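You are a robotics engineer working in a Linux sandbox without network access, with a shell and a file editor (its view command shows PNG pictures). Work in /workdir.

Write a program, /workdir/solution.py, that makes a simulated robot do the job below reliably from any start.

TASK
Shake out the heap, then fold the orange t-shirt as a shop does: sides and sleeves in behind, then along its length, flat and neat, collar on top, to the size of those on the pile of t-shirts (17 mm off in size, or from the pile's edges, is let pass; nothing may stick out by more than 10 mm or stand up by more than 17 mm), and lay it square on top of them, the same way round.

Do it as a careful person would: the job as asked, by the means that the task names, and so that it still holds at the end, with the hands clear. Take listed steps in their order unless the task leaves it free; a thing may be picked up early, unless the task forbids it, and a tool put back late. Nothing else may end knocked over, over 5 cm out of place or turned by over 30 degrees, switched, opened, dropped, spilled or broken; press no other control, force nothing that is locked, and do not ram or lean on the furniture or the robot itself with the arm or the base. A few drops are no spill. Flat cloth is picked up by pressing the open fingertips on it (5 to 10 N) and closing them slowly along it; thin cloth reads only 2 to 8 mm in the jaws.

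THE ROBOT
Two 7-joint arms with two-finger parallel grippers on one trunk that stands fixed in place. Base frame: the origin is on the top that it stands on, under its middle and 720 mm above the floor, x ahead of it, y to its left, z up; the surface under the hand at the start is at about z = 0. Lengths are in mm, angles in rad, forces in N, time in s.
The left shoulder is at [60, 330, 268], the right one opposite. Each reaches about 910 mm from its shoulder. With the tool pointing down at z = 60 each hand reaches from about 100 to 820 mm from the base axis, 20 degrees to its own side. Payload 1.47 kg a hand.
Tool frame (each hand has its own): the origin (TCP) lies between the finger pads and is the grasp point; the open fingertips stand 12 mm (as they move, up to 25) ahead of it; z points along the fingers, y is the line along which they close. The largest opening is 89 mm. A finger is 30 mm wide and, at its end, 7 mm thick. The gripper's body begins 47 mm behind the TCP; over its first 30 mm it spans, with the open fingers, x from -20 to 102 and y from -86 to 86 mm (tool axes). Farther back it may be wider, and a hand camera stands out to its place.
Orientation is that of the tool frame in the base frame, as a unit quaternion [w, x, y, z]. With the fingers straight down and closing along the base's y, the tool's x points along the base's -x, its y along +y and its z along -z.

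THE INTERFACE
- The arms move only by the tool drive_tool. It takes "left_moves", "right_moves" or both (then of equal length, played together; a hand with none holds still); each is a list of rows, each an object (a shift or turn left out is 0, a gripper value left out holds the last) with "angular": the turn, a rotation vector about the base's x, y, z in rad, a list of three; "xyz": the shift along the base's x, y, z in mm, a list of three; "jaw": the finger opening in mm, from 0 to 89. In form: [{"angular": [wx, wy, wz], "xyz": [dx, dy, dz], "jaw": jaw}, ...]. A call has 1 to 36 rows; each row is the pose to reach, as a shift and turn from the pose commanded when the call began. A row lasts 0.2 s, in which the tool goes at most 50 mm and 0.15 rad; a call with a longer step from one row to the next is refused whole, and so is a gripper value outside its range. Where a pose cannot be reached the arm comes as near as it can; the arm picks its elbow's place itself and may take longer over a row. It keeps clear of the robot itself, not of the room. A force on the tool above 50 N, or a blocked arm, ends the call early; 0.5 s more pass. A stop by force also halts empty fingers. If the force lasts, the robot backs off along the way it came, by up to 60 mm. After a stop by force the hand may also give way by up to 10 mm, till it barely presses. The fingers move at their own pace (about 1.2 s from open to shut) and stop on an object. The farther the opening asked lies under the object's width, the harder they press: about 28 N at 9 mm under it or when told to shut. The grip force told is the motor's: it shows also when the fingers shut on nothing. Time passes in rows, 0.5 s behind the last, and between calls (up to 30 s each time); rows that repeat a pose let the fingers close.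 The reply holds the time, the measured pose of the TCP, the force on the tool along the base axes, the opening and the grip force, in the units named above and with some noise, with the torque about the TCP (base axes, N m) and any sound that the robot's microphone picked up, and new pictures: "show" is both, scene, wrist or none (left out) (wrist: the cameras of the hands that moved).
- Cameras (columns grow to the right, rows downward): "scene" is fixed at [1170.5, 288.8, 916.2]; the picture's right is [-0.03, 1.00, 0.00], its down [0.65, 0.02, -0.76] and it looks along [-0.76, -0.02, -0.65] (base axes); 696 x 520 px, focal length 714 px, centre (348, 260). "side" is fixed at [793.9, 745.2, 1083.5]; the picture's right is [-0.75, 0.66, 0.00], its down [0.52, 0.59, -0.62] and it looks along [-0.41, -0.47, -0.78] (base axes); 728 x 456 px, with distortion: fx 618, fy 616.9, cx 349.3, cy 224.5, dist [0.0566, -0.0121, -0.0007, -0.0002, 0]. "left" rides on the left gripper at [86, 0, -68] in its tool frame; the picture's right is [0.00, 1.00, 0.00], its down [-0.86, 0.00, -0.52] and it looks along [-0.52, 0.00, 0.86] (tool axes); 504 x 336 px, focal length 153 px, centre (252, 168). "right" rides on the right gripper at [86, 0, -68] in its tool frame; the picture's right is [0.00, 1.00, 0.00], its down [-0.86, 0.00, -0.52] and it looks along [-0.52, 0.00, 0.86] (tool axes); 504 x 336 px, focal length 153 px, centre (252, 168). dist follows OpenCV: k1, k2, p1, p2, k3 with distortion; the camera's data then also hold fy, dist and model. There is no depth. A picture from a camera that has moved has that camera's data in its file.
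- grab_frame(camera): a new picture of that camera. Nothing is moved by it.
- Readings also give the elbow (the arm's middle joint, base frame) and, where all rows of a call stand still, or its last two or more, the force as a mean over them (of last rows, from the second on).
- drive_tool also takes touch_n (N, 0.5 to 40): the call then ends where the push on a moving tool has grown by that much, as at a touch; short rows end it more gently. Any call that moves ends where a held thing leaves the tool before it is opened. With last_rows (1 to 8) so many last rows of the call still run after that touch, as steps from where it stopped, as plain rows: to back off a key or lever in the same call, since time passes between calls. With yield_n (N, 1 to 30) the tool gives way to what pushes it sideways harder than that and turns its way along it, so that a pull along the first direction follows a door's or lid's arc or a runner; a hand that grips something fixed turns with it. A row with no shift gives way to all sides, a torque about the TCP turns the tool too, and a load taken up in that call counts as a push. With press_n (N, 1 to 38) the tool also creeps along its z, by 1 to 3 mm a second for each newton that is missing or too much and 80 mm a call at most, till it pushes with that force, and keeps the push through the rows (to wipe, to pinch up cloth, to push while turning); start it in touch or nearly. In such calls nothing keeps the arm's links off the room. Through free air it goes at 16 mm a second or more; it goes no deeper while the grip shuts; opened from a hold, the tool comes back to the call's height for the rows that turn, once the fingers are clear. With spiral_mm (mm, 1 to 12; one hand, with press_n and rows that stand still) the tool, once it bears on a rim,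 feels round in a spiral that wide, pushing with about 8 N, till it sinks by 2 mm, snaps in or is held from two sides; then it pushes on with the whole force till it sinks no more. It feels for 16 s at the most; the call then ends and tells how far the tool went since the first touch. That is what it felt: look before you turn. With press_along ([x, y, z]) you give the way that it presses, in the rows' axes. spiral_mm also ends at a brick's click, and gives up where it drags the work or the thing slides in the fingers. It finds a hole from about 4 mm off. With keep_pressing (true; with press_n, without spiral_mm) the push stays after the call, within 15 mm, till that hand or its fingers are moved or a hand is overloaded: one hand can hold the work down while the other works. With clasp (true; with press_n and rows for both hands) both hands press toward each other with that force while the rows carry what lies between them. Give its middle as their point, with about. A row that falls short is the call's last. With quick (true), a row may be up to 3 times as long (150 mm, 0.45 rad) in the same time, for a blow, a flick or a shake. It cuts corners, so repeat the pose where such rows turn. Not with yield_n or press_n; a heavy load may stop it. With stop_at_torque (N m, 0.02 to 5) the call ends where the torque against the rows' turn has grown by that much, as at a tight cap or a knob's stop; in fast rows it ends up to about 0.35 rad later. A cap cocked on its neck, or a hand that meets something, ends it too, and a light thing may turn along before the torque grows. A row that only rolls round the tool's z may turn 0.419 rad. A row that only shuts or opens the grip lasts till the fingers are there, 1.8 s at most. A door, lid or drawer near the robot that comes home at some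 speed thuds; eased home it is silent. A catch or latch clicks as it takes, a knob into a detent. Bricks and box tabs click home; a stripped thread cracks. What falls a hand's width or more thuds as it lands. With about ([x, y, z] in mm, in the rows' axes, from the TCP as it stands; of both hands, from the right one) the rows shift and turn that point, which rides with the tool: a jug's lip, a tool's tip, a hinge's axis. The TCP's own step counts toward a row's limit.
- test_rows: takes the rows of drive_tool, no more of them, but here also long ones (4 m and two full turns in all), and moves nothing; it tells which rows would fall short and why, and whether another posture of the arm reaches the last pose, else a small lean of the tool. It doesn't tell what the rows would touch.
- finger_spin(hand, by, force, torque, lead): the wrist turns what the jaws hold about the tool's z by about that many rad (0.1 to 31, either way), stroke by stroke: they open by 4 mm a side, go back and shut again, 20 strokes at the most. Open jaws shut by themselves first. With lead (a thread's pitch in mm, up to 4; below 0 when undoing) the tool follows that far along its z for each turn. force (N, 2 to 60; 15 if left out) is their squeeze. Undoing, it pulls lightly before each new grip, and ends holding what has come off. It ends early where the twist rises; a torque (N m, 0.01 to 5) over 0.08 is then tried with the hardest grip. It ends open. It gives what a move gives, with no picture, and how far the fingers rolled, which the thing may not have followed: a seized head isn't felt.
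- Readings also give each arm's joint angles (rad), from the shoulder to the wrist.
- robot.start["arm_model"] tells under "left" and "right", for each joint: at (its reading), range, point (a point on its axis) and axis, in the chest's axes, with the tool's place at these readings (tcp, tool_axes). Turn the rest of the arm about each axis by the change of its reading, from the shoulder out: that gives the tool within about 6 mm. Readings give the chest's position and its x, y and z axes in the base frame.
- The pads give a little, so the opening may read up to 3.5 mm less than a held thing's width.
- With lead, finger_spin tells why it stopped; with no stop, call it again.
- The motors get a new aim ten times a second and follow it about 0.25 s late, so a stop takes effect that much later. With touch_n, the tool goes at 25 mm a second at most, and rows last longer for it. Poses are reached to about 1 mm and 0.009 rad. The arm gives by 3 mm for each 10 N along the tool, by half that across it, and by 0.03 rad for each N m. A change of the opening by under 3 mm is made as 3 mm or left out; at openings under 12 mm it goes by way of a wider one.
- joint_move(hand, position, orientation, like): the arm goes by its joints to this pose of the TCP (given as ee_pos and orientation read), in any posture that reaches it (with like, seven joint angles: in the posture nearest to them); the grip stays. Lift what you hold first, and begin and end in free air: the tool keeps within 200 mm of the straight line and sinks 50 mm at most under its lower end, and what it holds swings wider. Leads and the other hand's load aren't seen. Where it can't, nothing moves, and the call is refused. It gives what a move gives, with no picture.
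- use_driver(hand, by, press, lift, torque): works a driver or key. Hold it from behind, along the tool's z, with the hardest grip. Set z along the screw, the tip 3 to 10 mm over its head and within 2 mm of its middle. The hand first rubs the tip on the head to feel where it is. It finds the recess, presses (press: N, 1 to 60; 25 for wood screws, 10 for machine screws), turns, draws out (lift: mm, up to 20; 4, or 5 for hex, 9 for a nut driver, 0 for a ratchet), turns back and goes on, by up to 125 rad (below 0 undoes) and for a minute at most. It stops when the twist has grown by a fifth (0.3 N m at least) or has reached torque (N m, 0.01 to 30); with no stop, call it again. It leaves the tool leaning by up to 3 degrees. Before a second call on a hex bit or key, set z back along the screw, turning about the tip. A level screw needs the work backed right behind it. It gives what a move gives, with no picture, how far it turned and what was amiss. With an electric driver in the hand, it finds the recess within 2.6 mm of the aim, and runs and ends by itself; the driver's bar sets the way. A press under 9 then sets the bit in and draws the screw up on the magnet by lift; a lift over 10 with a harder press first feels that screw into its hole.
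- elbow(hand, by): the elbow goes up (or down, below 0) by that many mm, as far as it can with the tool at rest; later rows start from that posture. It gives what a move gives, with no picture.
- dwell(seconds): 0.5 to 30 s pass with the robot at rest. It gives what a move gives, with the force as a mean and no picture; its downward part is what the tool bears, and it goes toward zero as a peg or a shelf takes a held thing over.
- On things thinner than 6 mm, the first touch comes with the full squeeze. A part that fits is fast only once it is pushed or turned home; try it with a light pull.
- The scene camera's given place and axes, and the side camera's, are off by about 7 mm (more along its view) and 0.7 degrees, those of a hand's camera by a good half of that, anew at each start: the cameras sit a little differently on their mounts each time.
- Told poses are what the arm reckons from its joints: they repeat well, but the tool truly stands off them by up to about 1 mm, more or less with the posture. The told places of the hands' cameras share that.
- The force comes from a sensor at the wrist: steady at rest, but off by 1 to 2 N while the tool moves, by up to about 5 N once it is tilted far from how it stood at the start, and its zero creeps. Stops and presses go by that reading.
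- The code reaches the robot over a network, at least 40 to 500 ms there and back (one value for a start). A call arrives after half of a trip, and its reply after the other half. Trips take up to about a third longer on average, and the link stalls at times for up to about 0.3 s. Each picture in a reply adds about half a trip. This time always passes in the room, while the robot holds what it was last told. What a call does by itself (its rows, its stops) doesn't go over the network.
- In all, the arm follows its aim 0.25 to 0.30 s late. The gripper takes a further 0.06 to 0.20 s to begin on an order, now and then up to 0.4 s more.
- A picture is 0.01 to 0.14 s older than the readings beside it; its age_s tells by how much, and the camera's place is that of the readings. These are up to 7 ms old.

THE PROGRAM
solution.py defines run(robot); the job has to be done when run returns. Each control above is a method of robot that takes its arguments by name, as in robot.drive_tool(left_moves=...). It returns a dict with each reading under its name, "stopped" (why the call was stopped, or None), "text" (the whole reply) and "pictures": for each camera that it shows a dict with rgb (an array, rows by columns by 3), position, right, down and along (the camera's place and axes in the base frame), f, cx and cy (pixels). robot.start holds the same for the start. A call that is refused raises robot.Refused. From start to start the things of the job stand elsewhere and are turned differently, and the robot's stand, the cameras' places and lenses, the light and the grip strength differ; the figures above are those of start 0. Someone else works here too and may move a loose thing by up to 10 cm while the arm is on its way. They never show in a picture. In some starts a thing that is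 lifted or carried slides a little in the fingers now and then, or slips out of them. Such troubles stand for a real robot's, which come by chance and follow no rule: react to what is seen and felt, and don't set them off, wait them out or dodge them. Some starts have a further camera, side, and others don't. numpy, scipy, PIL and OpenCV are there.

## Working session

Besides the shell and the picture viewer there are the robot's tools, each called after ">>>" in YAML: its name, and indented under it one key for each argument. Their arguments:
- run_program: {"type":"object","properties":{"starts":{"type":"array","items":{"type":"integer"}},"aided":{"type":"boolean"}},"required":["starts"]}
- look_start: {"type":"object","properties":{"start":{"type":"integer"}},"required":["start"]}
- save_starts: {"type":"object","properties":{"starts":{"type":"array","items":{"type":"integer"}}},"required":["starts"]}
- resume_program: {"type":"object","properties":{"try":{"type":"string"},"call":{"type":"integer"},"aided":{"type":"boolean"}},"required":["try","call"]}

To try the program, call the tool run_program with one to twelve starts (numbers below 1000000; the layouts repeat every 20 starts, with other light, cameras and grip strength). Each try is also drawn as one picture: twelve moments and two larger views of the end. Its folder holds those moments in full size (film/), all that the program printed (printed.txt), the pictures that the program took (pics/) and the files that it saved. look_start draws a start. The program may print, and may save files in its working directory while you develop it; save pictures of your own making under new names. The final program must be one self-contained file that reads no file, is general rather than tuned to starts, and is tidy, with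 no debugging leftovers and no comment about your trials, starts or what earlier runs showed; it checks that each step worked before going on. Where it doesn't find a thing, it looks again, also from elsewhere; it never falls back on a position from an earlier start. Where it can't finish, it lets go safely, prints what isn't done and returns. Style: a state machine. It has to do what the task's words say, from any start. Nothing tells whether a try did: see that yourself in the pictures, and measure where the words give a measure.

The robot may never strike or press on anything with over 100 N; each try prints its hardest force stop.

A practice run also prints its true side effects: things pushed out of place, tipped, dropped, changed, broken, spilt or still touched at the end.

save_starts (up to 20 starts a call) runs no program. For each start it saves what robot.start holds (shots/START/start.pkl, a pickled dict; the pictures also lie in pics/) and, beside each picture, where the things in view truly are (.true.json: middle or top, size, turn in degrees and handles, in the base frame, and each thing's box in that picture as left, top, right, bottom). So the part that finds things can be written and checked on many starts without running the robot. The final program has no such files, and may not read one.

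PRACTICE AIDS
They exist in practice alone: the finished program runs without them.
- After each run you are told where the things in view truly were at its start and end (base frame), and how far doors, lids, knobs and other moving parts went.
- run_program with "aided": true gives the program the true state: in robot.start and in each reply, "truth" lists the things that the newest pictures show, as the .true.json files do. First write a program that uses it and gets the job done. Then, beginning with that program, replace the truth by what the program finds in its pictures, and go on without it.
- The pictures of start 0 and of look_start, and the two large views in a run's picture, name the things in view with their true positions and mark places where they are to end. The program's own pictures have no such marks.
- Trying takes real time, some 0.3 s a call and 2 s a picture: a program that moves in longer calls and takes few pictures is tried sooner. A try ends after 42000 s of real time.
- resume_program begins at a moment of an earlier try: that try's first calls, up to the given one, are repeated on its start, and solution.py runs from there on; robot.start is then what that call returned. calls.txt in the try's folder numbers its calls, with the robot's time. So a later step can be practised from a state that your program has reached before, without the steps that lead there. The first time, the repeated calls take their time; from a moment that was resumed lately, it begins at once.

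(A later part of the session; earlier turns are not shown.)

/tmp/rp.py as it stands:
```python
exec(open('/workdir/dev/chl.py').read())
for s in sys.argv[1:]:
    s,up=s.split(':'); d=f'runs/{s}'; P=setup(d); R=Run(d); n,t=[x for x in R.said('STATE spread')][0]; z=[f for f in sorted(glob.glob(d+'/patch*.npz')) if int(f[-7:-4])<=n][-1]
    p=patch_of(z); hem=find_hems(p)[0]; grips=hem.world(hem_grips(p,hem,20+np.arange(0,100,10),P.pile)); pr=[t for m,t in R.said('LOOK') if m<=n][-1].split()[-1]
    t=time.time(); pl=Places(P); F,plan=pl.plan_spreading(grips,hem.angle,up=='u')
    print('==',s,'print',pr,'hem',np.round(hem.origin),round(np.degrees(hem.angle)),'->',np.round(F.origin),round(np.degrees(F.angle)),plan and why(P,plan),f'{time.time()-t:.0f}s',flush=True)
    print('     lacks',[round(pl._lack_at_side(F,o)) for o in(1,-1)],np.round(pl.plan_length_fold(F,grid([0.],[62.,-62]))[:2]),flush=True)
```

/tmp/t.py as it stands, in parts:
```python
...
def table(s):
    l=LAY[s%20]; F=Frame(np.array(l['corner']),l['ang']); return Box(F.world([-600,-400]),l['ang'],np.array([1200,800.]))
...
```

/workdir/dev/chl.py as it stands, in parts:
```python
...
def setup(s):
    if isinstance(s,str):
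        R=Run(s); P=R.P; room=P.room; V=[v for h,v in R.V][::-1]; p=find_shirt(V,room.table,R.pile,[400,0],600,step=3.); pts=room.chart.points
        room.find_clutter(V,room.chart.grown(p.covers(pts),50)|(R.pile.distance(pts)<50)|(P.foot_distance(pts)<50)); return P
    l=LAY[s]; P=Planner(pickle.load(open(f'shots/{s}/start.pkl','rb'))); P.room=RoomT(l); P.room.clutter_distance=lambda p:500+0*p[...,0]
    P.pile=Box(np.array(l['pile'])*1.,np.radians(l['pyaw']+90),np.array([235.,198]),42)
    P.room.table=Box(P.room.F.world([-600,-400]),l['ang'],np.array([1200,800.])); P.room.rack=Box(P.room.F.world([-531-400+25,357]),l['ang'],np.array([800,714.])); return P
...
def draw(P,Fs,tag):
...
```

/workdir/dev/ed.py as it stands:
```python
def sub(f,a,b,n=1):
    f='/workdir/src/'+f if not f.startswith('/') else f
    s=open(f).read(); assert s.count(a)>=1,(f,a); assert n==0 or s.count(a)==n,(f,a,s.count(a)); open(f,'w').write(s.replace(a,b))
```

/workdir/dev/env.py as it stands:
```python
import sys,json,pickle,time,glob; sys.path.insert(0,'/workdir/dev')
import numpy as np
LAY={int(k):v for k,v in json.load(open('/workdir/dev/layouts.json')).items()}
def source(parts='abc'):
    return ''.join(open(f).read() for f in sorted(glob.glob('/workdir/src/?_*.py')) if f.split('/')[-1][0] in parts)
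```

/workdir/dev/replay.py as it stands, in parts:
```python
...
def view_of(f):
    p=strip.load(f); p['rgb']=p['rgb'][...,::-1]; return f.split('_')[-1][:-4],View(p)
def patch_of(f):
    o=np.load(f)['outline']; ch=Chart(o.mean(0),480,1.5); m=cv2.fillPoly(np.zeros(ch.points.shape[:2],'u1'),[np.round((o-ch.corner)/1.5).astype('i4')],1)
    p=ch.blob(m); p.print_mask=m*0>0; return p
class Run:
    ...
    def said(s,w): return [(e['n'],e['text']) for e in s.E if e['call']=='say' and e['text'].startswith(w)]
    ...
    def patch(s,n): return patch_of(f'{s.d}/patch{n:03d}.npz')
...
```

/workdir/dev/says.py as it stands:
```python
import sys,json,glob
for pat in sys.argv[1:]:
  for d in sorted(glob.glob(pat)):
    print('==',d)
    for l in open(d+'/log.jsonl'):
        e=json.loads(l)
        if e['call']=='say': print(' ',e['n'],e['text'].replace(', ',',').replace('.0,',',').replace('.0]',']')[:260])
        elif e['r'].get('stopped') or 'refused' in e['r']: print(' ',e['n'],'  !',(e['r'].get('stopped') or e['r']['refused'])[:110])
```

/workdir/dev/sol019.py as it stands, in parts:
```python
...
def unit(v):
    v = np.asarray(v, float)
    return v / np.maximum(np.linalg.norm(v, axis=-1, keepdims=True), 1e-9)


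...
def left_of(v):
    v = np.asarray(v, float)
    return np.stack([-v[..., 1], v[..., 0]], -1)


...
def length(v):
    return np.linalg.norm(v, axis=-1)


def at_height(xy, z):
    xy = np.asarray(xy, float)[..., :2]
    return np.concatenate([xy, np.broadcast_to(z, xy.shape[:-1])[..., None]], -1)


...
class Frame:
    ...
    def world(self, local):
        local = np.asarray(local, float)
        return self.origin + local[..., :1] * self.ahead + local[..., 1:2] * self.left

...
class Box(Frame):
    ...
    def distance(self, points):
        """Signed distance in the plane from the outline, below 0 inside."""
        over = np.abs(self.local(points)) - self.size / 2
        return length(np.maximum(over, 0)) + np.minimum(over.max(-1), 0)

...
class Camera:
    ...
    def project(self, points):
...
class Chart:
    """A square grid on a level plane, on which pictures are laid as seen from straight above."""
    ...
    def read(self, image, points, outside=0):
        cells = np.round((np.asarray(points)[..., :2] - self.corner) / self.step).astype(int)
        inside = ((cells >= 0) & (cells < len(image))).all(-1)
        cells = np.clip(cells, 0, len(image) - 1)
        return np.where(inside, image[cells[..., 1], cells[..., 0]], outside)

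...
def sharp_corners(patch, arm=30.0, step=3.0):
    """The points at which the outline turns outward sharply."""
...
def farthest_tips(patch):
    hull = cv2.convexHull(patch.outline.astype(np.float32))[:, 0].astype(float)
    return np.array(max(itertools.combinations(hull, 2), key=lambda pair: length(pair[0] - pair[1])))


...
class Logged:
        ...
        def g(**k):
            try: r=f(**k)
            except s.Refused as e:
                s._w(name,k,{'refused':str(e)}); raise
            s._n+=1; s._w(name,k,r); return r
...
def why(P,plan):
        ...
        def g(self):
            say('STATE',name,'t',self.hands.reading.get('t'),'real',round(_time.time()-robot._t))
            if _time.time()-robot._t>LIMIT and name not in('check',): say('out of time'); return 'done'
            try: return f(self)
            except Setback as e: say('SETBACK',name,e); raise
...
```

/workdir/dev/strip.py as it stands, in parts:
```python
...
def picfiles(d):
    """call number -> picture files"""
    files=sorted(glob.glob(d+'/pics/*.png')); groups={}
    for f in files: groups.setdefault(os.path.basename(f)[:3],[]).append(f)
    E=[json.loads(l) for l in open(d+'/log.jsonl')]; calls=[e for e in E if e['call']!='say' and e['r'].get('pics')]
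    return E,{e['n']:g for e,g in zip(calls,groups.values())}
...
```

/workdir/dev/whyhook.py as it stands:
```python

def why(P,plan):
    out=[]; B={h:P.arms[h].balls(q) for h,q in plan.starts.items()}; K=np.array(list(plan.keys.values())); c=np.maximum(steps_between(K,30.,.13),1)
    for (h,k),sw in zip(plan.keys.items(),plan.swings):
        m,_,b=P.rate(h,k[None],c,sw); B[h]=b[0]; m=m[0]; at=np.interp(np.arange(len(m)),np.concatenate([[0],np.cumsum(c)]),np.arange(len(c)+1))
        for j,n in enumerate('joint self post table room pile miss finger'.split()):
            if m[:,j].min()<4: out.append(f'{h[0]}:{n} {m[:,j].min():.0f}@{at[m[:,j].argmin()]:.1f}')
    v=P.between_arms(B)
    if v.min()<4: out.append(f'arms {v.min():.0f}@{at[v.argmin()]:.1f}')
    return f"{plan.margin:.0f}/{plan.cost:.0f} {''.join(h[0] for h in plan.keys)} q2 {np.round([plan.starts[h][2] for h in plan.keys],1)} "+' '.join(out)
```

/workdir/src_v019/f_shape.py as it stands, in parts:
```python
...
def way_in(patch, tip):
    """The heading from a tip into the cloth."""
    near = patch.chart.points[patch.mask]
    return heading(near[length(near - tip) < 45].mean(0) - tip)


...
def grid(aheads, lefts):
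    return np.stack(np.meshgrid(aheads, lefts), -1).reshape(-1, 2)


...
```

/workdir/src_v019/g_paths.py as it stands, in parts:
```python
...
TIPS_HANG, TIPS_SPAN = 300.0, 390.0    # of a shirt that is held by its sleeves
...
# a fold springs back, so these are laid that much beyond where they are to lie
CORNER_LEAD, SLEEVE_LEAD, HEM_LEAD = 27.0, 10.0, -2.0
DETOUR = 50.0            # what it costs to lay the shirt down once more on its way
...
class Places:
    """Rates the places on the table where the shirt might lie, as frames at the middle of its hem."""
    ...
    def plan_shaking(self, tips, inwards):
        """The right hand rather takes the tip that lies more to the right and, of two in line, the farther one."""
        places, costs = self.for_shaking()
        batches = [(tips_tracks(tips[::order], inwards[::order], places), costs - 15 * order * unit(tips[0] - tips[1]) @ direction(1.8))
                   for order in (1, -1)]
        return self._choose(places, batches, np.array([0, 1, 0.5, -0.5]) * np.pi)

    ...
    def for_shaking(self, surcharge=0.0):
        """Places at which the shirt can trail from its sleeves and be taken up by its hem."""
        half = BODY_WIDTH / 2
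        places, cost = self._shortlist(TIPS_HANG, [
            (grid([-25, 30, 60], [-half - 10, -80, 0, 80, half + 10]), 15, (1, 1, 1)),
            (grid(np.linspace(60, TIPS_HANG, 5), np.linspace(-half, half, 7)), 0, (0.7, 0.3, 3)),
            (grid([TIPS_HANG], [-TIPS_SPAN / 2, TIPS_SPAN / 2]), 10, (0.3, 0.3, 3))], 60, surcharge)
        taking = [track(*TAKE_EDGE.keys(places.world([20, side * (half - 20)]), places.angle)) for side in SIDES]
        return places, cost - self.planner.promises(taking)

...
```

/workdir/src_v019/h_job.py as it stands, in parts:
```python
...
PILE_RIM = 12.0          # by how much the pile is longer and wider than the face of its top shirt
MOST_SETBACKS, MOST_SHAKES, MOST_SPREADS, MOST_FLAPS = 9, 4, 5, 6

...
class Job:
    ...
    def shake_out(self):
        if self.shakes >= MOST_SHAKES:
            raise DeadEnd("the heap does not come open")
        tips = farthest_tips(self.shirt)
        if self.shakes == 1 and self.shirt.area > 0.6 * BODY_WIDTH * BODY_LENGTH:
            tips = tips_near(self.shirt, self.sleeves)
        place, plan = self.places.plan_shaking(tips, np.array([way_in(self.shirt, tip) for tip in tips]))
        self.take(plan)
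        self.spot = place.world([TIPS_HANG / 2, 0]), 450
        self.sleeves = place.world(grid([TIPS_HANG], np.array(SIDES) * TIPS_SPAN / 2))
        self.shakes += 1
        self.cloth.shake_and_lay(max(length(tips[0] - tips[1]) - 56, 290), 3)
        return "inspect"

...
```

```bash
cd /workdir; cat src/e_move.py src/f_shape.py
```

```text
# ---------------------------------------------------------------- moving

FAST, STEADY, SLOW = 48.0, 32.0, 16.0     # mm in a row
WIDE = 89.0
PRESS = 7.0
HOVER = 130.0
CAMERA_PLACE = np.array([86.0, 0.0, -68.0])                          # of a hand's camera, in the tool frame
CAMERA_AXES = np.array([[0, 1, 0], [-0.86, 0, -0.52], [-0.52, 0, 0.86]])    # its right, down and along


class Hands:
    """The two hands: their readings, paths of rows, and travel through free air."""

    def __init__(self, robot, planner):
        self.robot, self.planner, self.reading = robot, planner, dict(robot.start)
        self.force_zero = {hand: np.zeros(3) for hand in HANDS}

    def joints(self, hand):
        return np.array(self.reading[hand + "_joint angles"], float)

    def width(self, hand):
        return float(self.reading[hand + "_width"])

    def force(self, hand):
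        return np.array(self.reading[hand + "_wrist_force"], float) - self.force_zero[hand]

    def pose(self, hand):
        """The pose that the hand is told to hold: where it presses, a little below where it is."""
        w, x, y, z = self.reading[hand + "_orientation"]
        give = max(self.force(hand)[2] - 1.0, 0.0) / 2.2
        return np.array(self.reading[hand + "_ee_pos"], float) - give * UP, Rotation.from_quat([x, y, z, w]).as_matrix()

    def fingertips(self, hand):
        position, turn = self.pose(hand)
        return position + TIP * turn[:, 2] - corner_drop(turn, self.width(hand)) * UP

    def drive(self, rows, **options):
        """One call of rows; returns why it was stopped, if it was."""
        try:
            reply = self.robot.drive_tool(**{hand + "_moves": moves for hand, moves in rows.items()}, **options)
        except self.robot.Refused as refusal:
            raise Setback(f"a move was refused ({refusal})")
        self.reading.update(reply)
        return reply["stopped"]

    def set_jaws(self, opening, hands=HANDS):
        hands = [hand for hand in hands if abs(self.width(hand) - opening) > 3.5]
        if hands:
            self.drive({hand: [{"jaw": float(opening)}] for hand in hands})

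    def _leg(self, hand, start, end, count):
        """Poses from the key start, or from where the hand is, to the key end."""
        arm = self.planner.arms[hand]
        if start is not None:
            return tool_poses(arm, np.linspace(start, end, count + 1))
        (position, turn), (last_position, last_turn) = self.pose(hand), tool_poses(arm, end)
        shares = np.linspace(0, 1, count + 1)[:, None]
        return (position + shares * (last_position - position),
                rotation_matrices(shares * rotation_vectors(last_turn @ turn.T)) @ turn)

    def follow(self, keys, paces, **options):
        """Takes the hands through their keys, each at its pace; returns why it was stopped."""
        rows, most_turn = {hand: [] for hand in keys}, 0.4 if options.get("quick") else 0.135
        for i, pace in enumerate(np.broadcast_to(paces, len(next(iter(keys.values()))))):
            for count in range(1, 200):
                legs = {hand: self._leg(hand, k[i - 1] if i else None, k[i], count) for hand, k in keys.items()}
                if all(length(np.diff(p, axis=0)).max() <= pace
                       and length(rotation_vectors(r[1:] @ np.swapaxes(r[:-1], 1, 2))).max() <= most_turn for p, r in legs.values()):
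                    break
            for hand, (positions, turns) in legs.items():
                rows[hand] += [(position, turn, keys[hand][i, 7]) for position, turn in zip(positions[1:], turns[1:])]
        origins = {hand: self.pose(hand) for hand in keys}
        for first in range(0, len(rows[next(iter(keys))]), 36):
            call = {hand: [] for hand in keys}
            for hand, (origin, facing) in list(origins.items()):
                for position, turn, jaw in rows[hand][first:first + 36]:
                    call[hand].append({"xyz": (position - origin).tolist(), "jaw": float(jaw),
                                       "angular": rotation_vectors(turn @ facing.T).tolist()})
                    origins[hand] = position, turn
            stopped = self.drive(call, **options)
            if stopped:
                return stopped
        return None

    def shake(self, swing, times, hands=HANDS):
        rows = [{"xyz": [float(v) for v in swing]}, {"xyz": [0.0, 0.0, 0.0]}] * times
        return self.drive({hand: rows for hand in hands}, quick=True)

    def press(self, hands):
        """Presses the open fingertips on the cloth."""
        for least in (4.5, 4.5, 4.5, 3.0, 2.5):
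            light = [hand for hand in hands if not least < self.force(hand)[2] < 12]
            if not light:
                return
            self.drive({hand: [{}] * 3 for hand in light}, press_n=PRESS, press_along=[0.0, 0.0, -1.0])
        raise Setback("the fingertips find nothing to press on")

    def rise(self, height):
        """Takes hands that are lower than this straight up."""
        lifts = {hand: height - self.fingertips(hand)[2] for hand in HANDS if self.fingertips(hand)[2] < height - 15}
        if lifts:
            shares = np.linspace(0, 1, int(max(lifts.values()) / FAST) + 2)[1:]
            self.drive({hand: [{"xyz": [0.0, 0.0, float(lift * share)]} for share in shares] for hand, lift in lifts.items()})

    def way_to(self, goals):
        return self.planner.route({hand: self.joints(hand) for hand in HANDS}, goals)

    def travel(self, goals):
        """Takes the empty hands through free air to these postures."""
        legs, margin = self.way_to(goals)
        if margin < TIGHTEST:
            raise Setback("the arms have no clear way")
        for hand, posture in legs:
            self._joint_move(hand, posture)
        self.force_zero = {hand: np.array(self.reading[hand + "_wrist_force"], float) for hand in HANDS}

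    def _joint_move(self, hand, posture, splits=2):
        (position,), (turn,) = self.planner.arms[hand].pose(posture[None])
        x, y, z, w = Rotation.from_matrix(turn).as_quat()
        try:
            reply = self.robot.joint_move(hand=hand, position=position.tolist(), like=posture.tolist(),
                                          orientation=[float(v) for v in (w, x, y, z)])
        except self.robot.Refused as refusal:
            if not splits:
                raise Setback(f"the {hand} arm can't get there ({refusal})")
            self._joint_move(hand, (self.joints(hand) + posture) / 2, splits - 1)
            return self._joint_move(hand, posture, splits - 1)
        self.reading.update(reply)
        if reply["stopped"] or length(self.pose(hand)[0] - position) > 15:
            raise Setback(f"the {hand} arm did not arrive ({reply['stopped']})")


class Eyes:
    """Takes pictures from suitable places and keeps what is known of the room."""

    def __init__(self, robot, hands, planner):
        self.robot, self.hands, self.planner = robot, hands, planner
        self.room = None

    def snap(self, hand):
        view = View(self.robot.grab_frame(camera=hand)["pictures"][hand])
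        if self.room is not None:
            self.room.add(hand, view)
        return view

    def survey(self):
        """Looks all round from above; learns the room and returns the views."""
        self.hands.rise(400)
        self.hands.set_jaws(WIDE)
        views, self.room = [], None
        for turn, pitch in ((-1.4, 0.0), (1.3, 0.15), (-0.5, 0.55), (0.3, 0.4)):
            self.hands.travel({hand: self.planner.posture(hand, self.planner.lookout(hand, turn=turn, pitch=pitch)[None])[0]
                               for hand in HANDS})
            views += [(hand, self.snap(hand)) for hand in HANDS]
        self.room = self.planner.room = Room(views)
        return [view for _, view in views[::-1]]

    def look(self, centre, size):
        """Views of a spot: first from straight above it, then from where the other hand waits."""
        height, back = np.clip(0.75 * size + 150, 300, 520), max(0.5 * size - 130, 0) + 25
        facings, pitches, backs = (part.ravel() for part in np.meshgrid(np.arange(8) * np.pi / 4, (0.55, 0.25), (back, back + 130)))
        keys = key(centre - backs[:, None] * direction(facings), height - 124, facings - np.pi / 2, pitch=pitches, free=1)
        rim = at_height(centre + (0.55 * size + 20) * direction(np.arange(12) * np.pi / 6), 0)

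        def merit(plan):
            (hand,) = plan.keys
            (position,), (turn,) = self.planner.arms[hand].pose(plan.starts[hand][None])
            camera = position + turn @ CAMERA_PLACE
            right, down, along = CAMERA_AXES @ turn.T @ (rim - camera).T
            cut_off = np.max([np.abs(right) - 1.5 * along, -down - along, down - 0.3 * along], 0).clip(0).max()
            return (worth(plan.margin) - 0.5 * cut_off - 0.1 * length(camera[:2] - centre)
                    - 3 * np.abs(plan.starts[hand][[2, 4, 6]]).sum())

        plans = [plan for options in self.planner.options([keys[:, None]], turns=(0.0,)) for plan in options]
        plan = self.reachable(sorted((plan for plan in plans if plan.margin >= TIGHTEST), key=merit, reverse=True)[:8])
        self.hands.travel(plan.starts)
        self.hands.set_jaws(WIDE)
        (hand,) = plan.keys
        return [self.snap(hand), self.snap(other_hand(hand))]

    def reachable(self, plans):
        for plan in plans:
            if self.hands.way_to(plan.starts)[1] >= TIGHTEST:
                return plan
        raise Setback("no hand gets above the spot to look at")

# ---------------------------------------------------------------- the shirt's shape

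BODY_WIDTH, BODY_LENGTH = 318.0, 440.0
FOLDED_WIDTH = 184.0
SLEEVE_TIP = np.array([322.0, 205.0])
PRINT_STATION = 290.0    # from the hem to the middle of the print
SIDES = (1, -1)          # to the left and to the right of a frame


def sharp_corners(patch, arm=30.0, step=3.0):
    """The points at which the outline turns outward sharply."""
    ring = ndimage.gaussian_filter1d(patch.outline.astype(float), 1.5, axis=0, mode="wrap")
    along = np.concatenate([[0], np.cumsum(length(np.diff(ring, axis=0)))])
    ring = np.stack([np.interp(np.arange(0, along[-1], step), along, part) for part in ring.T], 1)
    count = int(arm / step)
    turn = wrap(heading(np.roll(ring, -count, 0) - ring) - heading(ring - np.roll(ring, count, 0)))
    turn *= np.sign(turn.sum())
    return ring[(turn == ndimage.maximum_filter1d(turn, 2 * count + 1, mode="wrap")) & (turn > 0.6)]


def way_in(patch, tip):
    """The heading from a tip into the cloth."""
    near = patch.chart.points[patch.mask]
    return heading(near[length(near - tip) < 45].mean(0) - tip)


def farthest_tips(patch):
    hull = cv2.convexHull(patch.outline.astype(np.float32))[:, 0].astype(float)
    return np.array(max(itertools.combinations(hull, 2), key=lambda pair: length(pair[0] - pair[1])))


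def tips_near(patch, points):
    """The tips that lie farthest apart near these two points."""
    outward = unit(points - points[::-1])
    return np.array([patch.outline[np.argmax(patch.outline @ out - 0.6 * length(patch.outline - point))]
                     for point, out in zip(points, outward)], float)


def grid(aheads, lefts):
    return np.stack(np.meshgrid(aheads, lefts), -1).reshape(-1, 2)


def find_hems(patch):
    """Straight edges as long as the hem with square corners, the likeliest first, as frames that point into the cloth."""
    found = []
    for a, b in itertools.permutations(sharp_corners(patch), 2):
        half = length(b - a) / 2
        frame = Frame((a + b) / 2, heading(left_of(b - a)))
        across, along = np.linspace(12 - half, half - 12, 24), np.arange(10, 150, 10.0)
        edge = np.nan_to_num(patch.extent(frame, across, 0, -1), nan=50)
        offset, slope = fit_line(across, edge)
        if not 0.8 < 2 * half / BODY_WIDTH < 1.1 or abs(offset) > 30 or abs(slope) > 0.2:
            continue
        frame = Frame(frame.world([offset, 0]), frame.angle - np.arctan(slope))
        filled, before = (patch.covers(frame.world(grid(ahead, across))).mean() for ahead in (along + 4, [-16.0]))
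        beside = [patch.covers(frame.world(grid(along, [side * (half + 18)]))).mean() for side in SIDES]
        crooked = np.percentile(np.abs(edge - offset - slope * across), 85) / 40 + abs(offset) / 100
        likeness = filled - before - crooked - 0.3 * min(beside) - 0.15 * max(beside) - abs(2 * half / BODY_WIDTH - 0.98)
        if likeness > 0.55:
            found.append((likeness, frame))
    return [frame for _, frame in sorted(found, key=lambda hem: -hem[0])]


def lies_face_up(patch, hem):
    """Whether the print shows at its place above the hem; on a yoke that lies folded over, it is nearer."""
    reach = np.nanmedian(patch.extent(hem, np.linspace(-110, 110, 23), 0, 1))
    place = hem.world(grid(PRINT_STATION + np.arange(-55, -15, 2.0), np.arange(-60, 61, 2.0)))
    return reach > PRINT_STATION - 13 and patch.chart.read(patch.print_mask, place).mean() > 0.02


def end_points(patch, frame, lefts, sign):
    """The points of the outline at the frame's front (1) or back (-1) end at these distances to its left."""
    points = np.array([[np.median(patch.extent(frame, left + np.array([-8, 0, 8]), 0, sign)), left] for left in lefts])
    if not np.isfinite(points).all():
        raise Setback("the edge to be taken is not to be seen")
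    return points


def hem_grips(patch, frame, insets, pile):
    """Two points on the hem, in the frame: in from its left and right ends by the first of the insets that is clear of the pile."""
    lefts = []
    for side in SIDES:
        choices = np.nanmedian(patch.extent(frame, [22, 30, 38], 1, side)) - side * insets
        lefts.append(choices[np.argmax(pile.distance(frame.world(grid([-5, 25], choices))).reshape(-1, 2).min(1) > 21)])
    return end_points(patch, frame, lefts, -1)


@dataclass
class Body(Frame):
    """The shirt lying lengthwise; the origin is the middle of the hem and ahead is toward the collar."""
    width: float = BODY_WIDTH
    reach: float = BODY_LENGTH


def with_ends(patch, frame, width):
    """The body along this frame's axis, from the hem to the points of the neck."""
    back = np.nanmedian(patch.extent(frame, np.linspace(-75, 75, 15), 0, -1))
    front = np.nanpercentile(patch.extent(frame, np.linspace(-65, 65, 27), 0, 1), 90)
    if not np.isfinite(front - back):
        raise Setback("the shirt does not lie where it was laid")
    return Body(frame.world([back, 0]), frame.angle, width, front - back)


def neck_middle(patch, frame):
    """How far to the frame's left the outline looks most like the neck with the sloping shoulders beside it."""
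    offsets, middles = np.arange(-120, 121, 3.0), np.arange(-45, 46, 3.0)
    top = np.nan_to_num(patch.extent(frame, np.arange(-165, 166, 3.0), 0, 1))
    shape = np.where(np.abs(offsets) < 50, 14 * (offsets / 50) ** 2 - 14, 0.5 * (50 - np.abs(offsets)))
    rest = np.lib.stride_tricks.sliding_window_view(top, len(offsets)) - shape
    slopes, levels = np.polyfit(offsets, rest.T, 1)
    misfit = np.abs(rest - levels[:, None] - slopes[:, None] * offsets).mean(1)
    return middles[np.argmin(misfit + 0.035 * np.abs(middles))]


def fit_body(patch, frame):
    """The open shirt; its axis runs from the middle of the hem to the middle of the neck."""
    across = np.linspace(-130, 130, 27)
    body = with_ends(patch, frame, BODY_WIDTH)
    left, right = (np.median(np.nan_to_num(patch.extent(body, [25, 35, 45], 1, side))) for side in SIDES)
    hem = Frame(body.world([0, (left + right) / 2]), body.angle - fit_line(across, patch.extent(body, across, 0, -1))[1])
    return with_ends(patch, Frame(hem.origin, hem.angle + neck_middle(patch, hem) / BODY_LENGTH), left - right)


def fit_strip(patch, frame, sides):
    """The shirt with these sides folded in; its axis runs half the folded width from their edges."""
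    stations, width, sides = np.linspace(30, 380, 26), FOLDED_WIDTH, np.array(sides)
    for _ in range(2):
        offsets, slopes = np.transpose([fit_line(stations, patch.extent(frame, stations, 1, side)) for side in sides])
        if len(sides) == 2:
            width = sides @ (offsets + slopes * stations.mean())
        frame = Frame(frame.world([0, np.mean(offsets - sides * width / 2)]), frame.angle + np.arctan(slopes.mean()))
    return with_ends(patch, frame, width)


def flap_grips(patch, body, side):
    """Where one side of the shirt still lies out: for the hem's corner and for the sleeve, if they do,
    the points at which it may be taken (in the body's frame) and what each choice costs."""
    stations = np.arange(0, body.reach + 30, 3.0)
    out = ndimage.median_filter(np.nan_to_num(side * patch.extent(body, stations, 1, side)), 7, mode="nearest")
    upper = stations > 0.55 * body.reach
    tip = stations[upper & (out > out[upper].max() - 5)].mean()
    parts = []
    for choices, leeway in ((np.array([30, 50, 80]), 6), (tip + np.array([5, -12, 22, -28, 40, -44]), 13)):
        reach = np.interp(choices, stations, out)
        grips = [(np.array([station, side * far]), 0.6 * max(reach.max() - far - 10, 0) + ((station - choices[0]) / leeway) ** 2)
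                 for station, far in zip(choices, reach) if far > FOLDED_WIDTH / 2 + 28]
        parts += [grips] if grips else []
    return parts


def body_lies_open(body, slack):
    return abs(body.width / BODY_WIDTH - 1) < 2 * slack and abs(body.reach / BODY_LENGTH - 1) < slack


def has_moved(patch, view):
    """Whether the view shows bare table where a thing was seen to lie."""
    bare = view.sample(view.table, view.project(at_height(patch.chart.points, patch.z))) > 0.5
    return patch.chart.opened(bare & patch.chart.shrunk(patch.mask, 9), 2).sum() * patch.chart.step ** 2 > 1200


def moved_along(frame, before, after):
    """Where a frame on the shirt has got to when the shirt has been shifted and turned as a whole."""
    points = before.chart.points[before.mask][::37] - before.centre
    move = max((Frame(after.centre, turn) for turn in np.arange(-0.8, 0.8, 0.02)),
               key=lambda move: after.covers(move.world(points)).sum())
    return replace(frame, origin=move.world(frame.origin - before.centre), angle=frame.angle + move.angle)
```

```bash
cd /workdir; cat dev/chl.py | head -80; grep -n "def find_shirt" -A32 src/d_see.py; cat dev/build.sh
```

```text
exec(open('/workdir/dev/replay.py').read())
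RoomP=Room
exec(open('/workdir/dev/study.py').read().split("exec(source('abc'))")[1].split('W,L,FW')[0]); RoomT=Room; Room=RoomP
def setup(s):
    if isinstance(s,str):
        R=Run(s); P=R.P; room=P.room; V=[v for h,v in R.V][::-1]; p=find_shirt(V,room.table,R.pile,[400,0],600,step=3.); pts=room.chart.points
        room.find_clutter(V,room.chart.grown(p.covers(pts),50)|(R.pile.distance(pts)<50)|(P.foot_distance(pts)<50)); return P
    l=LAY[s]; P=Planner(pickle.load(open(f'shots/{s}/start.pkl','rb'))); P.room=RoomT(l); P.room.clutter_distance=lambda p:500+0*p[...,0]
    P.pile=Box(np.array(l['pile'])*1.,np.radians(l['pyaw']+90),np.array([235.,198]),42)
    P.room.table=Box(P.room.F.world([-600,-400]),l['ang'],np.array([1200,800.])); P.room.rack=Box(P.room.F.world([-531-400+25,357]),l['ang'],np.array([800,714.])); return P
def chain(P,F):
    pl=Places(P); t=time.time(); F=Body(F.origin,F.angle,318,432)
    for side in SIDES:
        G=[(np.array([a,side*159.]),np.array([c,side*d])) for a in(30,55,85,120) for c,d in((325,215),(305,205),(345,200))]
        p,n=P.best_of_many([flap_tracks(F,g) for g in G],np.array([.15*(g[0][0]-30)+.6*(215-abs(g[1][1])) for g in G])); print('   side',side,n,why(P,p))
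    d,p=pl.plan_length_fold(F,grid([0.],[66.,-66])); print('   half',d,why(P,p))
    jobs,c=pl._after_folding(F,432,d); p,n=P.best_plan(jobs,orders=[HANDS]); print('   stack',round(c),why(P,p),np.round([k[-4,4] for k in p.keys.values()],2),f'{time.time()-t:.0f}s',flush=True)
from seq import sheet
SH=np.array([[0,159],[255,159],[262,185],[322,225],[400,160],[440,50],[426,0]]); SH=np.vstack([SH,(SH*[1,-1])[::-1]])
def draw(P,Fs,tag):
    im=np.full((400,400,3),255,'u1'); h=lambda p:np.round(np.stack([(500-np.asarray(p)[...,1])/2.5,(850-np.asarray(p)[...,0])/2.5],-1)).astype('i4')
    cv2.fillPoly(im,[h(P.room.table.corners())],(190,230,190))
    if hasattr(P.room,'rack'): cv2.fillPoly(im,[h(P.room.rack.corners())],(120,120,160))
    cv2.fillPoly(im,[h(Box(P.pile.origin,P.pile.angle,np.array([229.,189])).corners())],(0,220,240)); cv2.line(im,tuple(h(P.pile.origin)),tuple(h(P.pile.world([114,0]))),(0,0,0),1)
    for c,r in(((60,330),66),((60,-330),66),((5,0),50)): cv2.circle(im,tuple(h(np.array(c))),int(r/2.5),(90,90,90),-1)
    for F,col in zip(Fs,((0,0,255),(255,0,0))): cv2.polylines(im,[h(F.world(SH))],True,col,1)
    cv2.putText(im,tag,(2,12),0,.45,(0,0,0),1); return im
200:def find_shirt(views, table, pile, near, reach=480, z=3.0, step=1.5):
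201-    """The orange shirt on the table, from the first view; the others fill in what it can't see
202-    and cut off what stands up and so hides the table behind it."""
203-    chart = Chart(near, reach, step)
204-    shape = chart.points.shape[:2]
205-    cloth, pale, known, bare = (np.zeros(shape, bool) for _ in range(4))
206-    for view in views:
207-        pixels = view.project(at_height(chart.points, z))
208-        own_cloth, own_pale = view.sample(view.redness, pixels) > ORANGE, view.sample(view.pale, pixels) > 0.5
209-        own_bare = view.sample(view.table, pixels) > 0.5
210-        beyond = view.position[:2] + (chart.points - view.position[:2]) * view.position[2] / (view.position[2] - z)
211-        own_cloth &= table.distance(beyond) < -3
212-        cloth |= own_cloth & ~known
213-        pale |= own_pale & ~known
214-        known |= chart.closed(own_cloth | own_pale | own_bare, 5)
215-        bare |= chart.shrunk(own_bare, 5 + z / 2)
216-    cloth &= ~bare
217-    inlaid = chart.opened(pale & chart.closed(cloth, 30) & (pile.distance(chart.points) > 25), 3)
218-    patch = chart.blob(chart.opened(cloth | chart.closed(cloth | inlaid, 3) & chart.grown(inlaid, 6), 3))
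219-    if patch is not None:
220-        patch.print_mask, patch.z = pale & chart.shrunk(patch.mask, 6), z
221-    return patch
222-
223-
224-class Room:
225-    """The table's outline, other things on it, the furniture beside it, and the hand cameras' true places on their mounts."""
226-
227-    def __init__(self, views):
228-        self.mounts = {hand: np.zeros(6) for hand in HANDS}
229-        self.edge_points = []
230-        self.table = self._rough_table([view for _, view in views])
231-        for reach in (45, 20):
232-            self.edge_points = []
#!/bin/sh
# build.sh out [extra files]
out=$1; shift
cat /workdir/dev/head.py /workdir/src/?_*.py /workdir/dev/logwrap.py /workdir/dev/whyhook.py /workdir/dev/trace.py "$@" > $out
```

```bash
cd /workdir; cat /tmp/rp2.py | head -50; ls runs/019_start173 | head; python3 dev/says.py 019_start173 2>/dev/null | cut -c1-200 | head -60
```

```text
exec(open('/workdir/dev/chl.py').read())
def timed(cls,name,show):
    f=getattr(cls,name)
    def g(s,*a,**k):
        t=time.time(); r=f(s,*a,**k); print('   ',name,show(a,r),f'{time.time()-t:.0f}s',flush=True); return r
    setattr(cls,name,g)
timed(Places,'_lack_at_side',lambda a,r:(a[0].origin.round(),round(np.degrees(a[0].angle)),a[1],round(r)))
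timed(Places,'_lack_at_length',lambda a,r:round(r))
timed(Places,'for_folding',lambda a,r:np.sort(r[1]).round())
bp=Planner.best_plan
def bp2(s,*a,**k):
    t=time.time(); r=bp(s,*a,**k)
    if k.get('tries')==4: print('      lay',why(s,r[0]),f'{time.time()-t:.0f}s',flush=True)
    return r
Planner.best_plan=bp2
exec(open('/tmp/rp.py').read().split('\n',1)[1])
calls.txt
film
film.png
log.jsonl
patch024.npz
patch044.npz
patch065.npz
patch085.npz
patch106.npz
patch126.npz
```

```bash
cd /workdir; cat /tmp/rp.py; cat dev/replay.py | head -40; cat dev/says.py; python3 dev/says.py runs/019_start173 | cut -c1-220 | head -50
```

```text
exec(open('/workdir/dev/chl.py').read())
for s in sys.argv[1:]:
    s,up=s.split(':'); d=f'runs/{s}'; P=setup(d); R=Run(d); n,t=[x for x in R.said('STATE spread')][0]; z=[f for f in sorted(glob.glob(d+'/patch*.npz')) if int(f[-7:-4])<=n][-1]
    p=patch_of(z); hem=find_hems(p)[0]; grips=hem.world(hem_grips(p,hem,20+np.arange(0,100,10),P.pile)); pr=[t for m,t in R.said('LOOK') if m<=n][-1].split()[-1]
    t=time.time(); pl=Places(P); F,plan=pl.plan_spreading(grips,hem.angle,up=='u')
    print('==',s,'print',pr,'hem',np.round(hem.origin),round(np.degrees(hem.angle)),'->',np.round(F.origin),round(np.degrees(F.angle)),plan and why(P,plan),f'{time.time()-t:.0f}s',flush=True)
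    print('     lacks',[round(pl._lack_at_side(F,o)) for o in(1,-1)],np.round(pl.plan_length_fold(F,grid([0.],[62.,-62]))[:2]),flush=True)
"""rebuilds the planner of a run from its pictures"""
import sys; sys.path.insert(0,'/workdir/dev')
from env import *; exec(source('abcdefgh'))
exec(open('/workdir/dev/whyhook.py').read())
import strip
def view_of(f):
    p=strip.load(f); p['rgb']=p['rgb'][...,::-1]; return f.split('_')[-1][:-4],View(p)
def patch_of(f):
    o=np.load(f)['outline']; ch=Chart(o.mean(0),480,1.5); m=cv2.fillPoly(np.zeros(ch.points.shape[:2],'u1'),[np.round((o-ch.corner)/1.5).astype('i4')],1)
    p=ch.blob(m); p.print_mask=m*0>0; return p
class Run:
    def __init__(s,d):
        s.d=d; s.E,s.F=strip.picfiles(d); s.P=Planner(s.E[0]['r']); s.V=[view_of(g[0]) for n,g in list(s.F.items())[1:9]]
        s.P.room=Room(s.V); b=[eval(t[10:]) for n,t in s.said('square_up')][1]
        s.pile=Box(np.array(b['origin']),np.radians(b['angle']),np.array(b['size']),42.); s.P.pile=Box(s.pile.origin,s.pile.angle,s.pile.size+20,42.)
    def said(s,w): return [(e['n'],e['text']) for e in s.E if e['call']=='say' and e['text'].startswith(w)]
    def joints(s,n):
        r=[e['r'] for e in s.E if e['call']!='say' and e['n']<=n and 'left_joint angles' in e['r']][-1]
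        return {h:np.array(r[h+'_joint angles']) for h in HANDS}
    def patch(s,n): return patch_of(f'{s.d}/patch{n:03d}.npz')
    def frame(s,w,i=-1):
        n,t=s.said(w)[i]; b=eval(t[len(w)+1:]); return n,Body(np.array(b['origin']),np.radians(b['angle']),b['width'],b['reach'])
import sys,json,glob
for pat in sys.argv[1:]:
  for d in sorted(glob.glob(pat)):
    print('==',d)
    for l in open(d+'/log.jsonl'):
        e=json.loads(l)
        if e['call']=='say': print(' ',e['n'],e['text'].replace(', ',',').replace('.0,',',').replace('.0]',']')[:260])
        elif e['r'].get('stopped') or 'refused' in e['r']: print(' ',e['n'],'  !',(e['r'].get('stopped') or e['r']['refused'])[:110])
== runs/019_start173
  0 STATE survey t 0.0 real 0
  20 square_up {'origin': [265,-254.1],'angle': 4.5,'size': [216.4,176.7],'top': 0.0}
  20 square_up {'origin': [265,-254.2],'angle': 4.5,'size': [216.4,176.8],'top': 0.0}
  20 STATE inspect t 32.1 real 127
  24 LOOK area 31507 print 0
  24 STATE shake_out t 38.9 real 150
  24 PLAN 29/-23 lr q2 [-0.6 -0. ]  from [[465,-191],[593,-339]] to [[566,297],[647,-85]] lean/pitch [[0,-0,0,-0],[0,-0.01,0,-0]]
  31 JAWS [6.5,4.4]
  35   ! stopped in row 11 (left hand): the force on the tool changed by as much as was asked; the commanded pose now l
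  38 RELEASE jaws [6.5,4.4]
  39 STATE inspect t 80.4 real 1497
  44 LOOK area 100609 print 1809
  44 STATE spread t 87.4 real 1531
  44 PLAN 7/4 lr q2 [-0.4 -0.7]  from [[351,196],[431,-69]] to [[441,38],[166,67]] lean/pitch [[0,-0,-0.45,-0.04],[0,0,-0.5,0.01]]
  51 JAWS [3.6,3.2]
  55   ! stopped in row 7 (right hand): the force on the tool changed by as much as was asked; the commanded pose now l
  58 RELEASE jaws [3.6,0]
  59 SETBACK spread the shirt slipped from the fingers
  60 STATE inspect t 156.7 real 3423
  65 TRUE z3 [[19,-172,11],[273,-172,41],[292,-189,13],[305,-193,1],[409,-132,6]] top 63.0 open 0.31
  65 LOOK area 45677 print 0
  65 STATE shake_out t 163.3 real 3453
  65 PLAN 21/-22 lr q2 [0.6 0.6]  from [[466,419],[451,50]] to [[228,427],[107,56]] lean/pitch [[0,0,0,0],[0,-0,0,-0]]
  72 JAWS [3.6,5.3]
  76   ! stopped in row 6 (left hand): the force on the tool changed by as much as was asked; the commanded pose now li
  79 RELEASE jaws [3.6,5.3]
  80 STATE inspect t 203.8 real 4542
  85 LOOK area 62660 print 0
  85 STATE shake_out t 209.5 real 4566
  85 PLAN 7/-18 lr q2 [ 0.1 -0. ]  from [[350,354],[104,77]] to [[588,259],[467,-112]] lean/pitch [[0,-0.06,-0.02,-0],[0,-0.21,0,0]]
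  93 JAWS [4.1,4.8]
  100 RELEASE jaws [3.6,4.4]
  101 STATE inspect t 250.6 real 5426
  106 LOOK area 89102 print 1634
  106 STATE shake_out t 263.5 real 5464
  106 PLAN 24/-17 lr q2 [-0.7 -0.7]  from [[578,248],[493,-134]] to [[565,-99],[177,-140]] lean/pitch [[0,-0,0,-0],[0,-0,0,-0]]
  113 JAWS [4.1,4.1]
  120 RELEASE jaws [4.1,4.1]
  121 STATE inspect t 300.8 real 5989
  126 LOOK area 80730 print 1267
  126 STATE shake_out t 309.8 real 6018
  126 SETBACK shake_out the heap does not come open
```

```bash
cd /workdir; cat > /tmp/v1.py <<'E'
exec(open('/workdir/dev/replay.py').read())
ims=[]
for d,ns in (('runs/019_start173',(65,85,106,126)),):
    E,F=strip.picfiles(d)
    for n in ns:
        p=patch_of(f'{d}/patch{n:03d}.npz')
        f=[g[0] for m,g in F.items() if m<=n][-2]
        h,v=view_of(f); ch=Chart(p.centre,300,1.5)
        px=v.project(at_height(ch.points,3.)).astype('f4')
        im=cv2.remap(cv2.imread(f),px[...,0],px[...,1],cv2.INTER_LINEAR)
        for c in sharp_corners(p): cv2.circle(im,tuple(np.round((c-ch.corner)/1.5).astype(int)),5,(255,0,0),1)
        for c in farthest_tips(p): cv2.circle(im,tuple(np.round((c-ch.corner)/1.5).astype(int)),8,(0,0,0),2)
        ims.append(im)
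cv2.imwrite('view/a.png',np.hstack(ims))
E
python3 /tmp/v1.py
```

```text
(no output)
```

View /workdir/view/a.png

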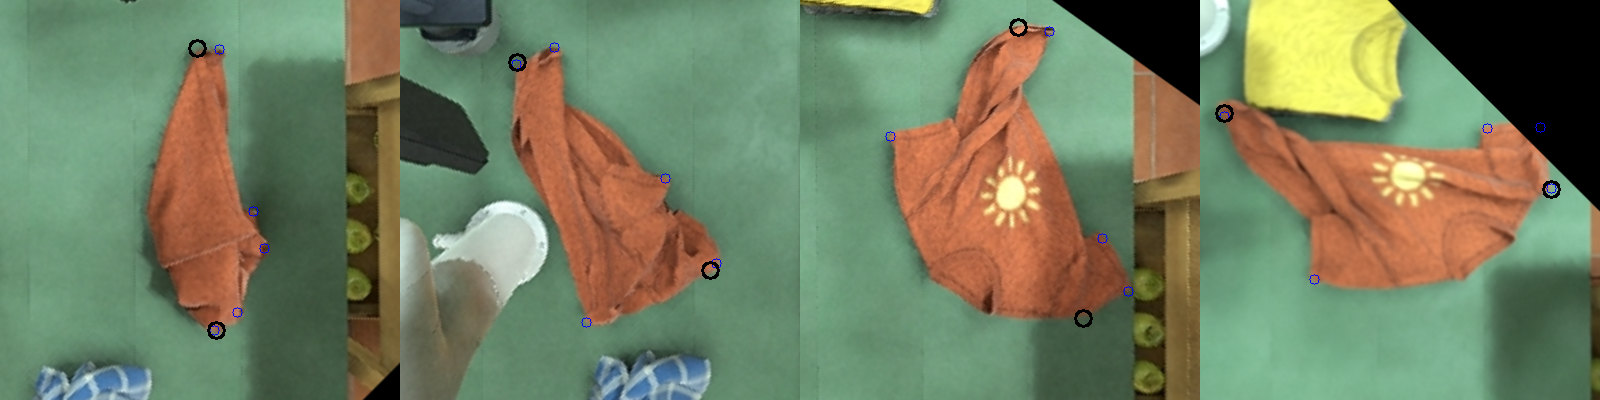

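```bash
cd /workdir; cp -r src src_v019b 2>/dev/null; cat > /tmp/e1.py <<'E'
exec(open('/workdir/dev/ed.py').read())
sub('f_shape.py','''def tips_near(patch, points):''','''def neighbouring_tips(patch):
    """A shirt stays closed if it is held across its diagonal. So where a corner stands out beside the line between
    the farthest tips, this corner is taken instead of the nearer tip."""
    ends = farthest_tips(patch)
    beside = np.abs((patch.outline - ends[0]) @ left_of(unit(ends[1] - ends[0])))
    corner = patch.outline[beside.argmax()]
    return ends if beside.max() < 130 else np.array([corner, ends[length(ends - corner).argmax()]])


def tips_near(patch, points):''')
sub('h_job.py','''        tips = farthest_tips(self.shirt)
''','''        tips = neighbouring_tips(self.shirt) if self.shakes else farthest_tips(self.shirt)
''')
sub('h_job.py','= 9, 4, 5, 6','= 8, 5, 5, 6')
sub('g_paths.py','''15, (1, 1, 1)),
            (grid(np.linspace(60, TIPS_HANG, 5), np.linspace(-half, half, 7)), 0, (0.7, 0.3, 3)),
            (grid([TIPS_HANG], [-TIPS_SPAN / 2, TIPS_SPAN / 2]), 10, (0.3, 0.3, 3))], 60, surcharge)''','''15, (1, 1, 1)),
            (grid(np.linspace(60, TIPS_HANG, 5), np.linspace(-half, half, 7)), 0, (0.7, 1, 3)),
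            (grid([TIPS_HANG], [-TIPS_SPAN / 2, TIPS_SPAN / 2]), 10, (0.3, 1.5, 3))], 60, surcharge)''')
sub('g_paths.py','= 27.0, 10.0, -2.0','= 24.0, 10.0, -2.0')
E
python3 /tmp/e1.py; cat > /tmp/s1.py <<'E'
exec(open('/workdir/dev/chl.py').read())
for s in sys.argv[1:]:
    d=f'runs/019_start{s}'; P=setup(d); R=Run(d); p=patch_of(sorted(glob.glob(d+'/patch*.npz'))[0]); tips=farthest_tips(p); t=time.time()
    F,plan=Places(P).plan_shaking(tips,np.array([way_in(p,x) for x in tips]))
    old=eval(R.said('PLAN')[0][1].split(' to ')[1].split(' lean')[0]); sl=F.world(grid([300.],[195.,-195]))
    print(s,'old',old,P.room.table.distance(np.array(old)*1.).round(),'new',sl.round().tolist(),P.room.table.distance(sl).round(),'hem',F.origin.round(),round(np.degrees(F.angle)),why(P,plan)[:30],f'{time.time()-t:.0f}s',flush=True)
    cv2.imwrite(f'/tmp/sh{s}.png',draw(P,[F],s))
E
export OMP_NUM_THREADS=1; (python3 /tmp/s1.py 174 163 165 166 168 169 > /tmp/o1 2>&1 &  python3 /tmp/s1.py 173 164 177 171 172 179 > /tmp/o2 2>&1; wait); cat /tmp/o1 /tmp/o2; grep -n "def blob" -A14 src/d_see.py
```

```text
174 old [[385.0, 302.0], [675.0, 41.0]] [25. 45.] new [[400.0, -227.0], [110.0, 34.0]] [ -19. -359.] hem [455. 126.] 228 19/22 lr q2 [-0. -0.]  9s
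163 old [[220.0, 75.0], [610.0, 75.0]] [-336.    1.] new [[595.0, 75.0], [205.0, 75.0]] [ -14. -336.] hem [400. 375.] 270 11/21 lr q2 [-0.6  0. ]  5s
165 old [[8.0, 120.0], [269.0, -170.0]] [-380. -300.] new [[269.0, -155.0], [8.0, 135.0]] [-311. -391.] hem [361. 190.] 222 2/3 lr q2 [-0.5  0.7] l:self 2 11s
166 old [[110.0, 34.0], [400.0, -227.0]] [-361.  -18.] new [[400.0, -227.0], [110.0, 34.0]] [ -19. -362.] hem [455. 126.] 228 15/24 lr q2 [ 0. -0.]  9s
168 old [[66.0, 73.0], [404.0, -122.0]] [-386. -138.] new [[464.0, -197.0], [126.0, -2.0]] [ -43. -375.] hem [445. 160.] 240 27/12 lr q2 [-0. -0.]  8s
169 old [[79.0, 98.0], [395.0, -131.0]] [-390. -138.] new [[395.0, -131.0], [79.0, 98.0]] [-138. -389.] hem [413. 226.] 234 10/-1 lr q2 [-0. -0.]  4s
173 old [[566.0, 297.0], [647.0, -85.0]] [-98. -15.] new [[566.0, 297.0], [647.0, -85.0]] [-98. -15.] hem [313.  44.] 12 29/-23 lr q2 [-0.6 -0. ]  4s
164 old [[128.0, 120.0], [389.0, -170.0]] [-334.  -18.] new [[389.0, -170.0], [128.0, 120.0]] [ -17. -334.] hem [481. 175.] 222 20/25 lr q2 [-0.  0.]  4s
177 old [[95.0, 49.0], [385.0, -212.0]] [-358.  -40.] new [[385.0, -212.0], [95.0, 49.0]] [ -41. -358.] hem [440. 141.] 228 23/15 lr q2 [-0. -0.]  4s
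171 old [[170.0, 49.0], [460.0, -212.0]] [-356.  -35.] new [[460.0, -212.0], [170.0, 49.0]] [ -35. -357.] hem [515. 141.] 228 30/-5 lr q2 [ 0. -0.]  4s
172 old [[125.0, 94.0], [415.0, -167.0]] [-358.  -98.] new [[415.0, -167.0], [125.0, 94.0]] [ -99. -358.] hem [470. 186.] 228 10/18 lr q2 [-0. -0.]  10s
179 old [[77.0, 199.0], [198.0, -172.0]] [-316. -308.] new [[198.0, -172.0], [77.0, 199.0]] [-308. -316.] hem [423. 106.] 198 3/-16 lr q2 [-0.1  0.2] l:self 10s
94:    def blob(self, mask):
95-        """The largest patch of a mask with its holes filled, and its outline; None if there is none."""
96-        contours, _ = cv2.findContours(mask.astype(np.uint8), cv2.RETR_EXTERNAL, cv2.CHAIN_APPROX_NONE)
97-        contour = max(contours, key=cv2.contourArea, default=None)
98-        if contour is None or cv2.contourArea(contour) * self.step ** 2 < 2000:
99-            return None
100-        filled = cv2.drawContours(np.zeros(mask.shape, np.uint8), [contour], -1, 1, -1) > 0
101-        return Patch(self, filled, contour[:, 0] * self.step + self.corner)
102-
103-
104-@dataclass
105-class Patch:
106-    """A thing's shape from above."""
107-    chart: Chart
108-    mask: np.ndarray
```

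```bash
cd /workdir; grep -n "neighbouring_tips" src/*.py; grep -n "blob(" src/*.py; python3 dev/says.py runs/019_start165 | cut -c1-200 | sed -n 12,40p
```

```text
src/f_shape.py:33:def neighbouring_tips(patch):
src/h_job.py:231:        tips = neighbouring_tips(self.shirt) if self.shakes else farthest_tips(self.shirt)
src/d_see.py:94:    def blob(self, mask):
src/d_see.py:178:    top = chart.blob(chart.opened((yellow > 1.5) & (table.distance(chart.points) < 0), 25))
src/d_see.py:188:    top = chart.blob(chart.opened(view.sample(view.yellow, pixels) > 0.5, 4))
src/d_see.py:218:    patch = chart.blob(chart.opened(cloth | chart.closed(cloth | inlaid, 3) & chart.grown(inlaid, 6), 3))
src/d_see.py:271:        top = chart.blob(chart.opened((green > 0.5) & (green > other), 20))
  40 STATE inspect t 103.9 real 1954
  45 LOOK area 105676 print 1132
  45 STATE spread t 114.0 real 2123
  45 PLAN -14/5 lr q2 [-0.3  0.9] r:room -2@9.0 arms -14@9.0 from [[210,220],[399,12]] to [[140,209],[420,209]] lean/pitch [[0,0.06,0.28,0.42],[0,-0.03,-0.69,-0.15]]
  45 JAWS [88.4,88.8]
  45 SETBACK spread the hands have no room to take the shirt there
  45 STATE inspect t 114.0 real 3000
  48 LOOK area 104386 print 1300
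  48 STATE spread t 147.7 real 3529
  48 PLAN -8/14 lr q2 [-0.4  0.7] l:self -8@10.0 from [[211,221],[399,12]] to [[94,209],[376,209]] lean/pitch [[0,-0,0.36,0.42],[0,0.02,0.52,0.4]]
  55 JAWS [2.4,2.8]
  59   ! stopped in row 7 (right hand): the force on the tool changed by as much as was asked; the commanded pose now l
  62 RELEASE jaws [2,2.8]
  63 STATE inspect t 214.9 real 5540
  69 LOOK area 131672 print 1732
  69 STATE spread t 230.2 real 5590
  69 PLAN 0/11 lr q2 [-0.4  1. ] arms 0@0.4 from [[363,212],[86,213]] to [[512,176],[483,-99]] lean/pitch [[0,0.09,-0.13,0.71],[0,-0.49,-0.42,0.07]]
  81 JAWS [36,35.6]
  81 SETBACK spread the fingertips find nothing to press on
  82 STATE inspect t 288.4 real 6106
  88 LOOK area 133909 print 1602
  88 STATE spread t 297.8 real 6132
  88 PLAN 3/16 lr q2 [-0.4  1. ] arms 3@0.4 from [[365,209],[88,212]] to [[512,176],[483,-99]] lean/pitch [[0,0.1,-0.11,0.71],[0,-0.49,-0.4,-0.04]]
  99 JAWS [35.6,36]
  99 SETBACK spread the fingertips find nothing to press on
  100 STATE inspect t 348.0 real 6665
  106 LOOK area 133646 print 1568
  106 STATE spread t 358.0 real 6694
  106 PLAN 1/16 lr q2 [-0.4  1. ] l:post 1@6.0 arms 2@0.4 from [[364,208],[87,212]] to [[512,176],[483,-99]] lean/pitch [[0,0.07,-0.19,0.71],[0,-0.49,-0.47,0.06]]
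```

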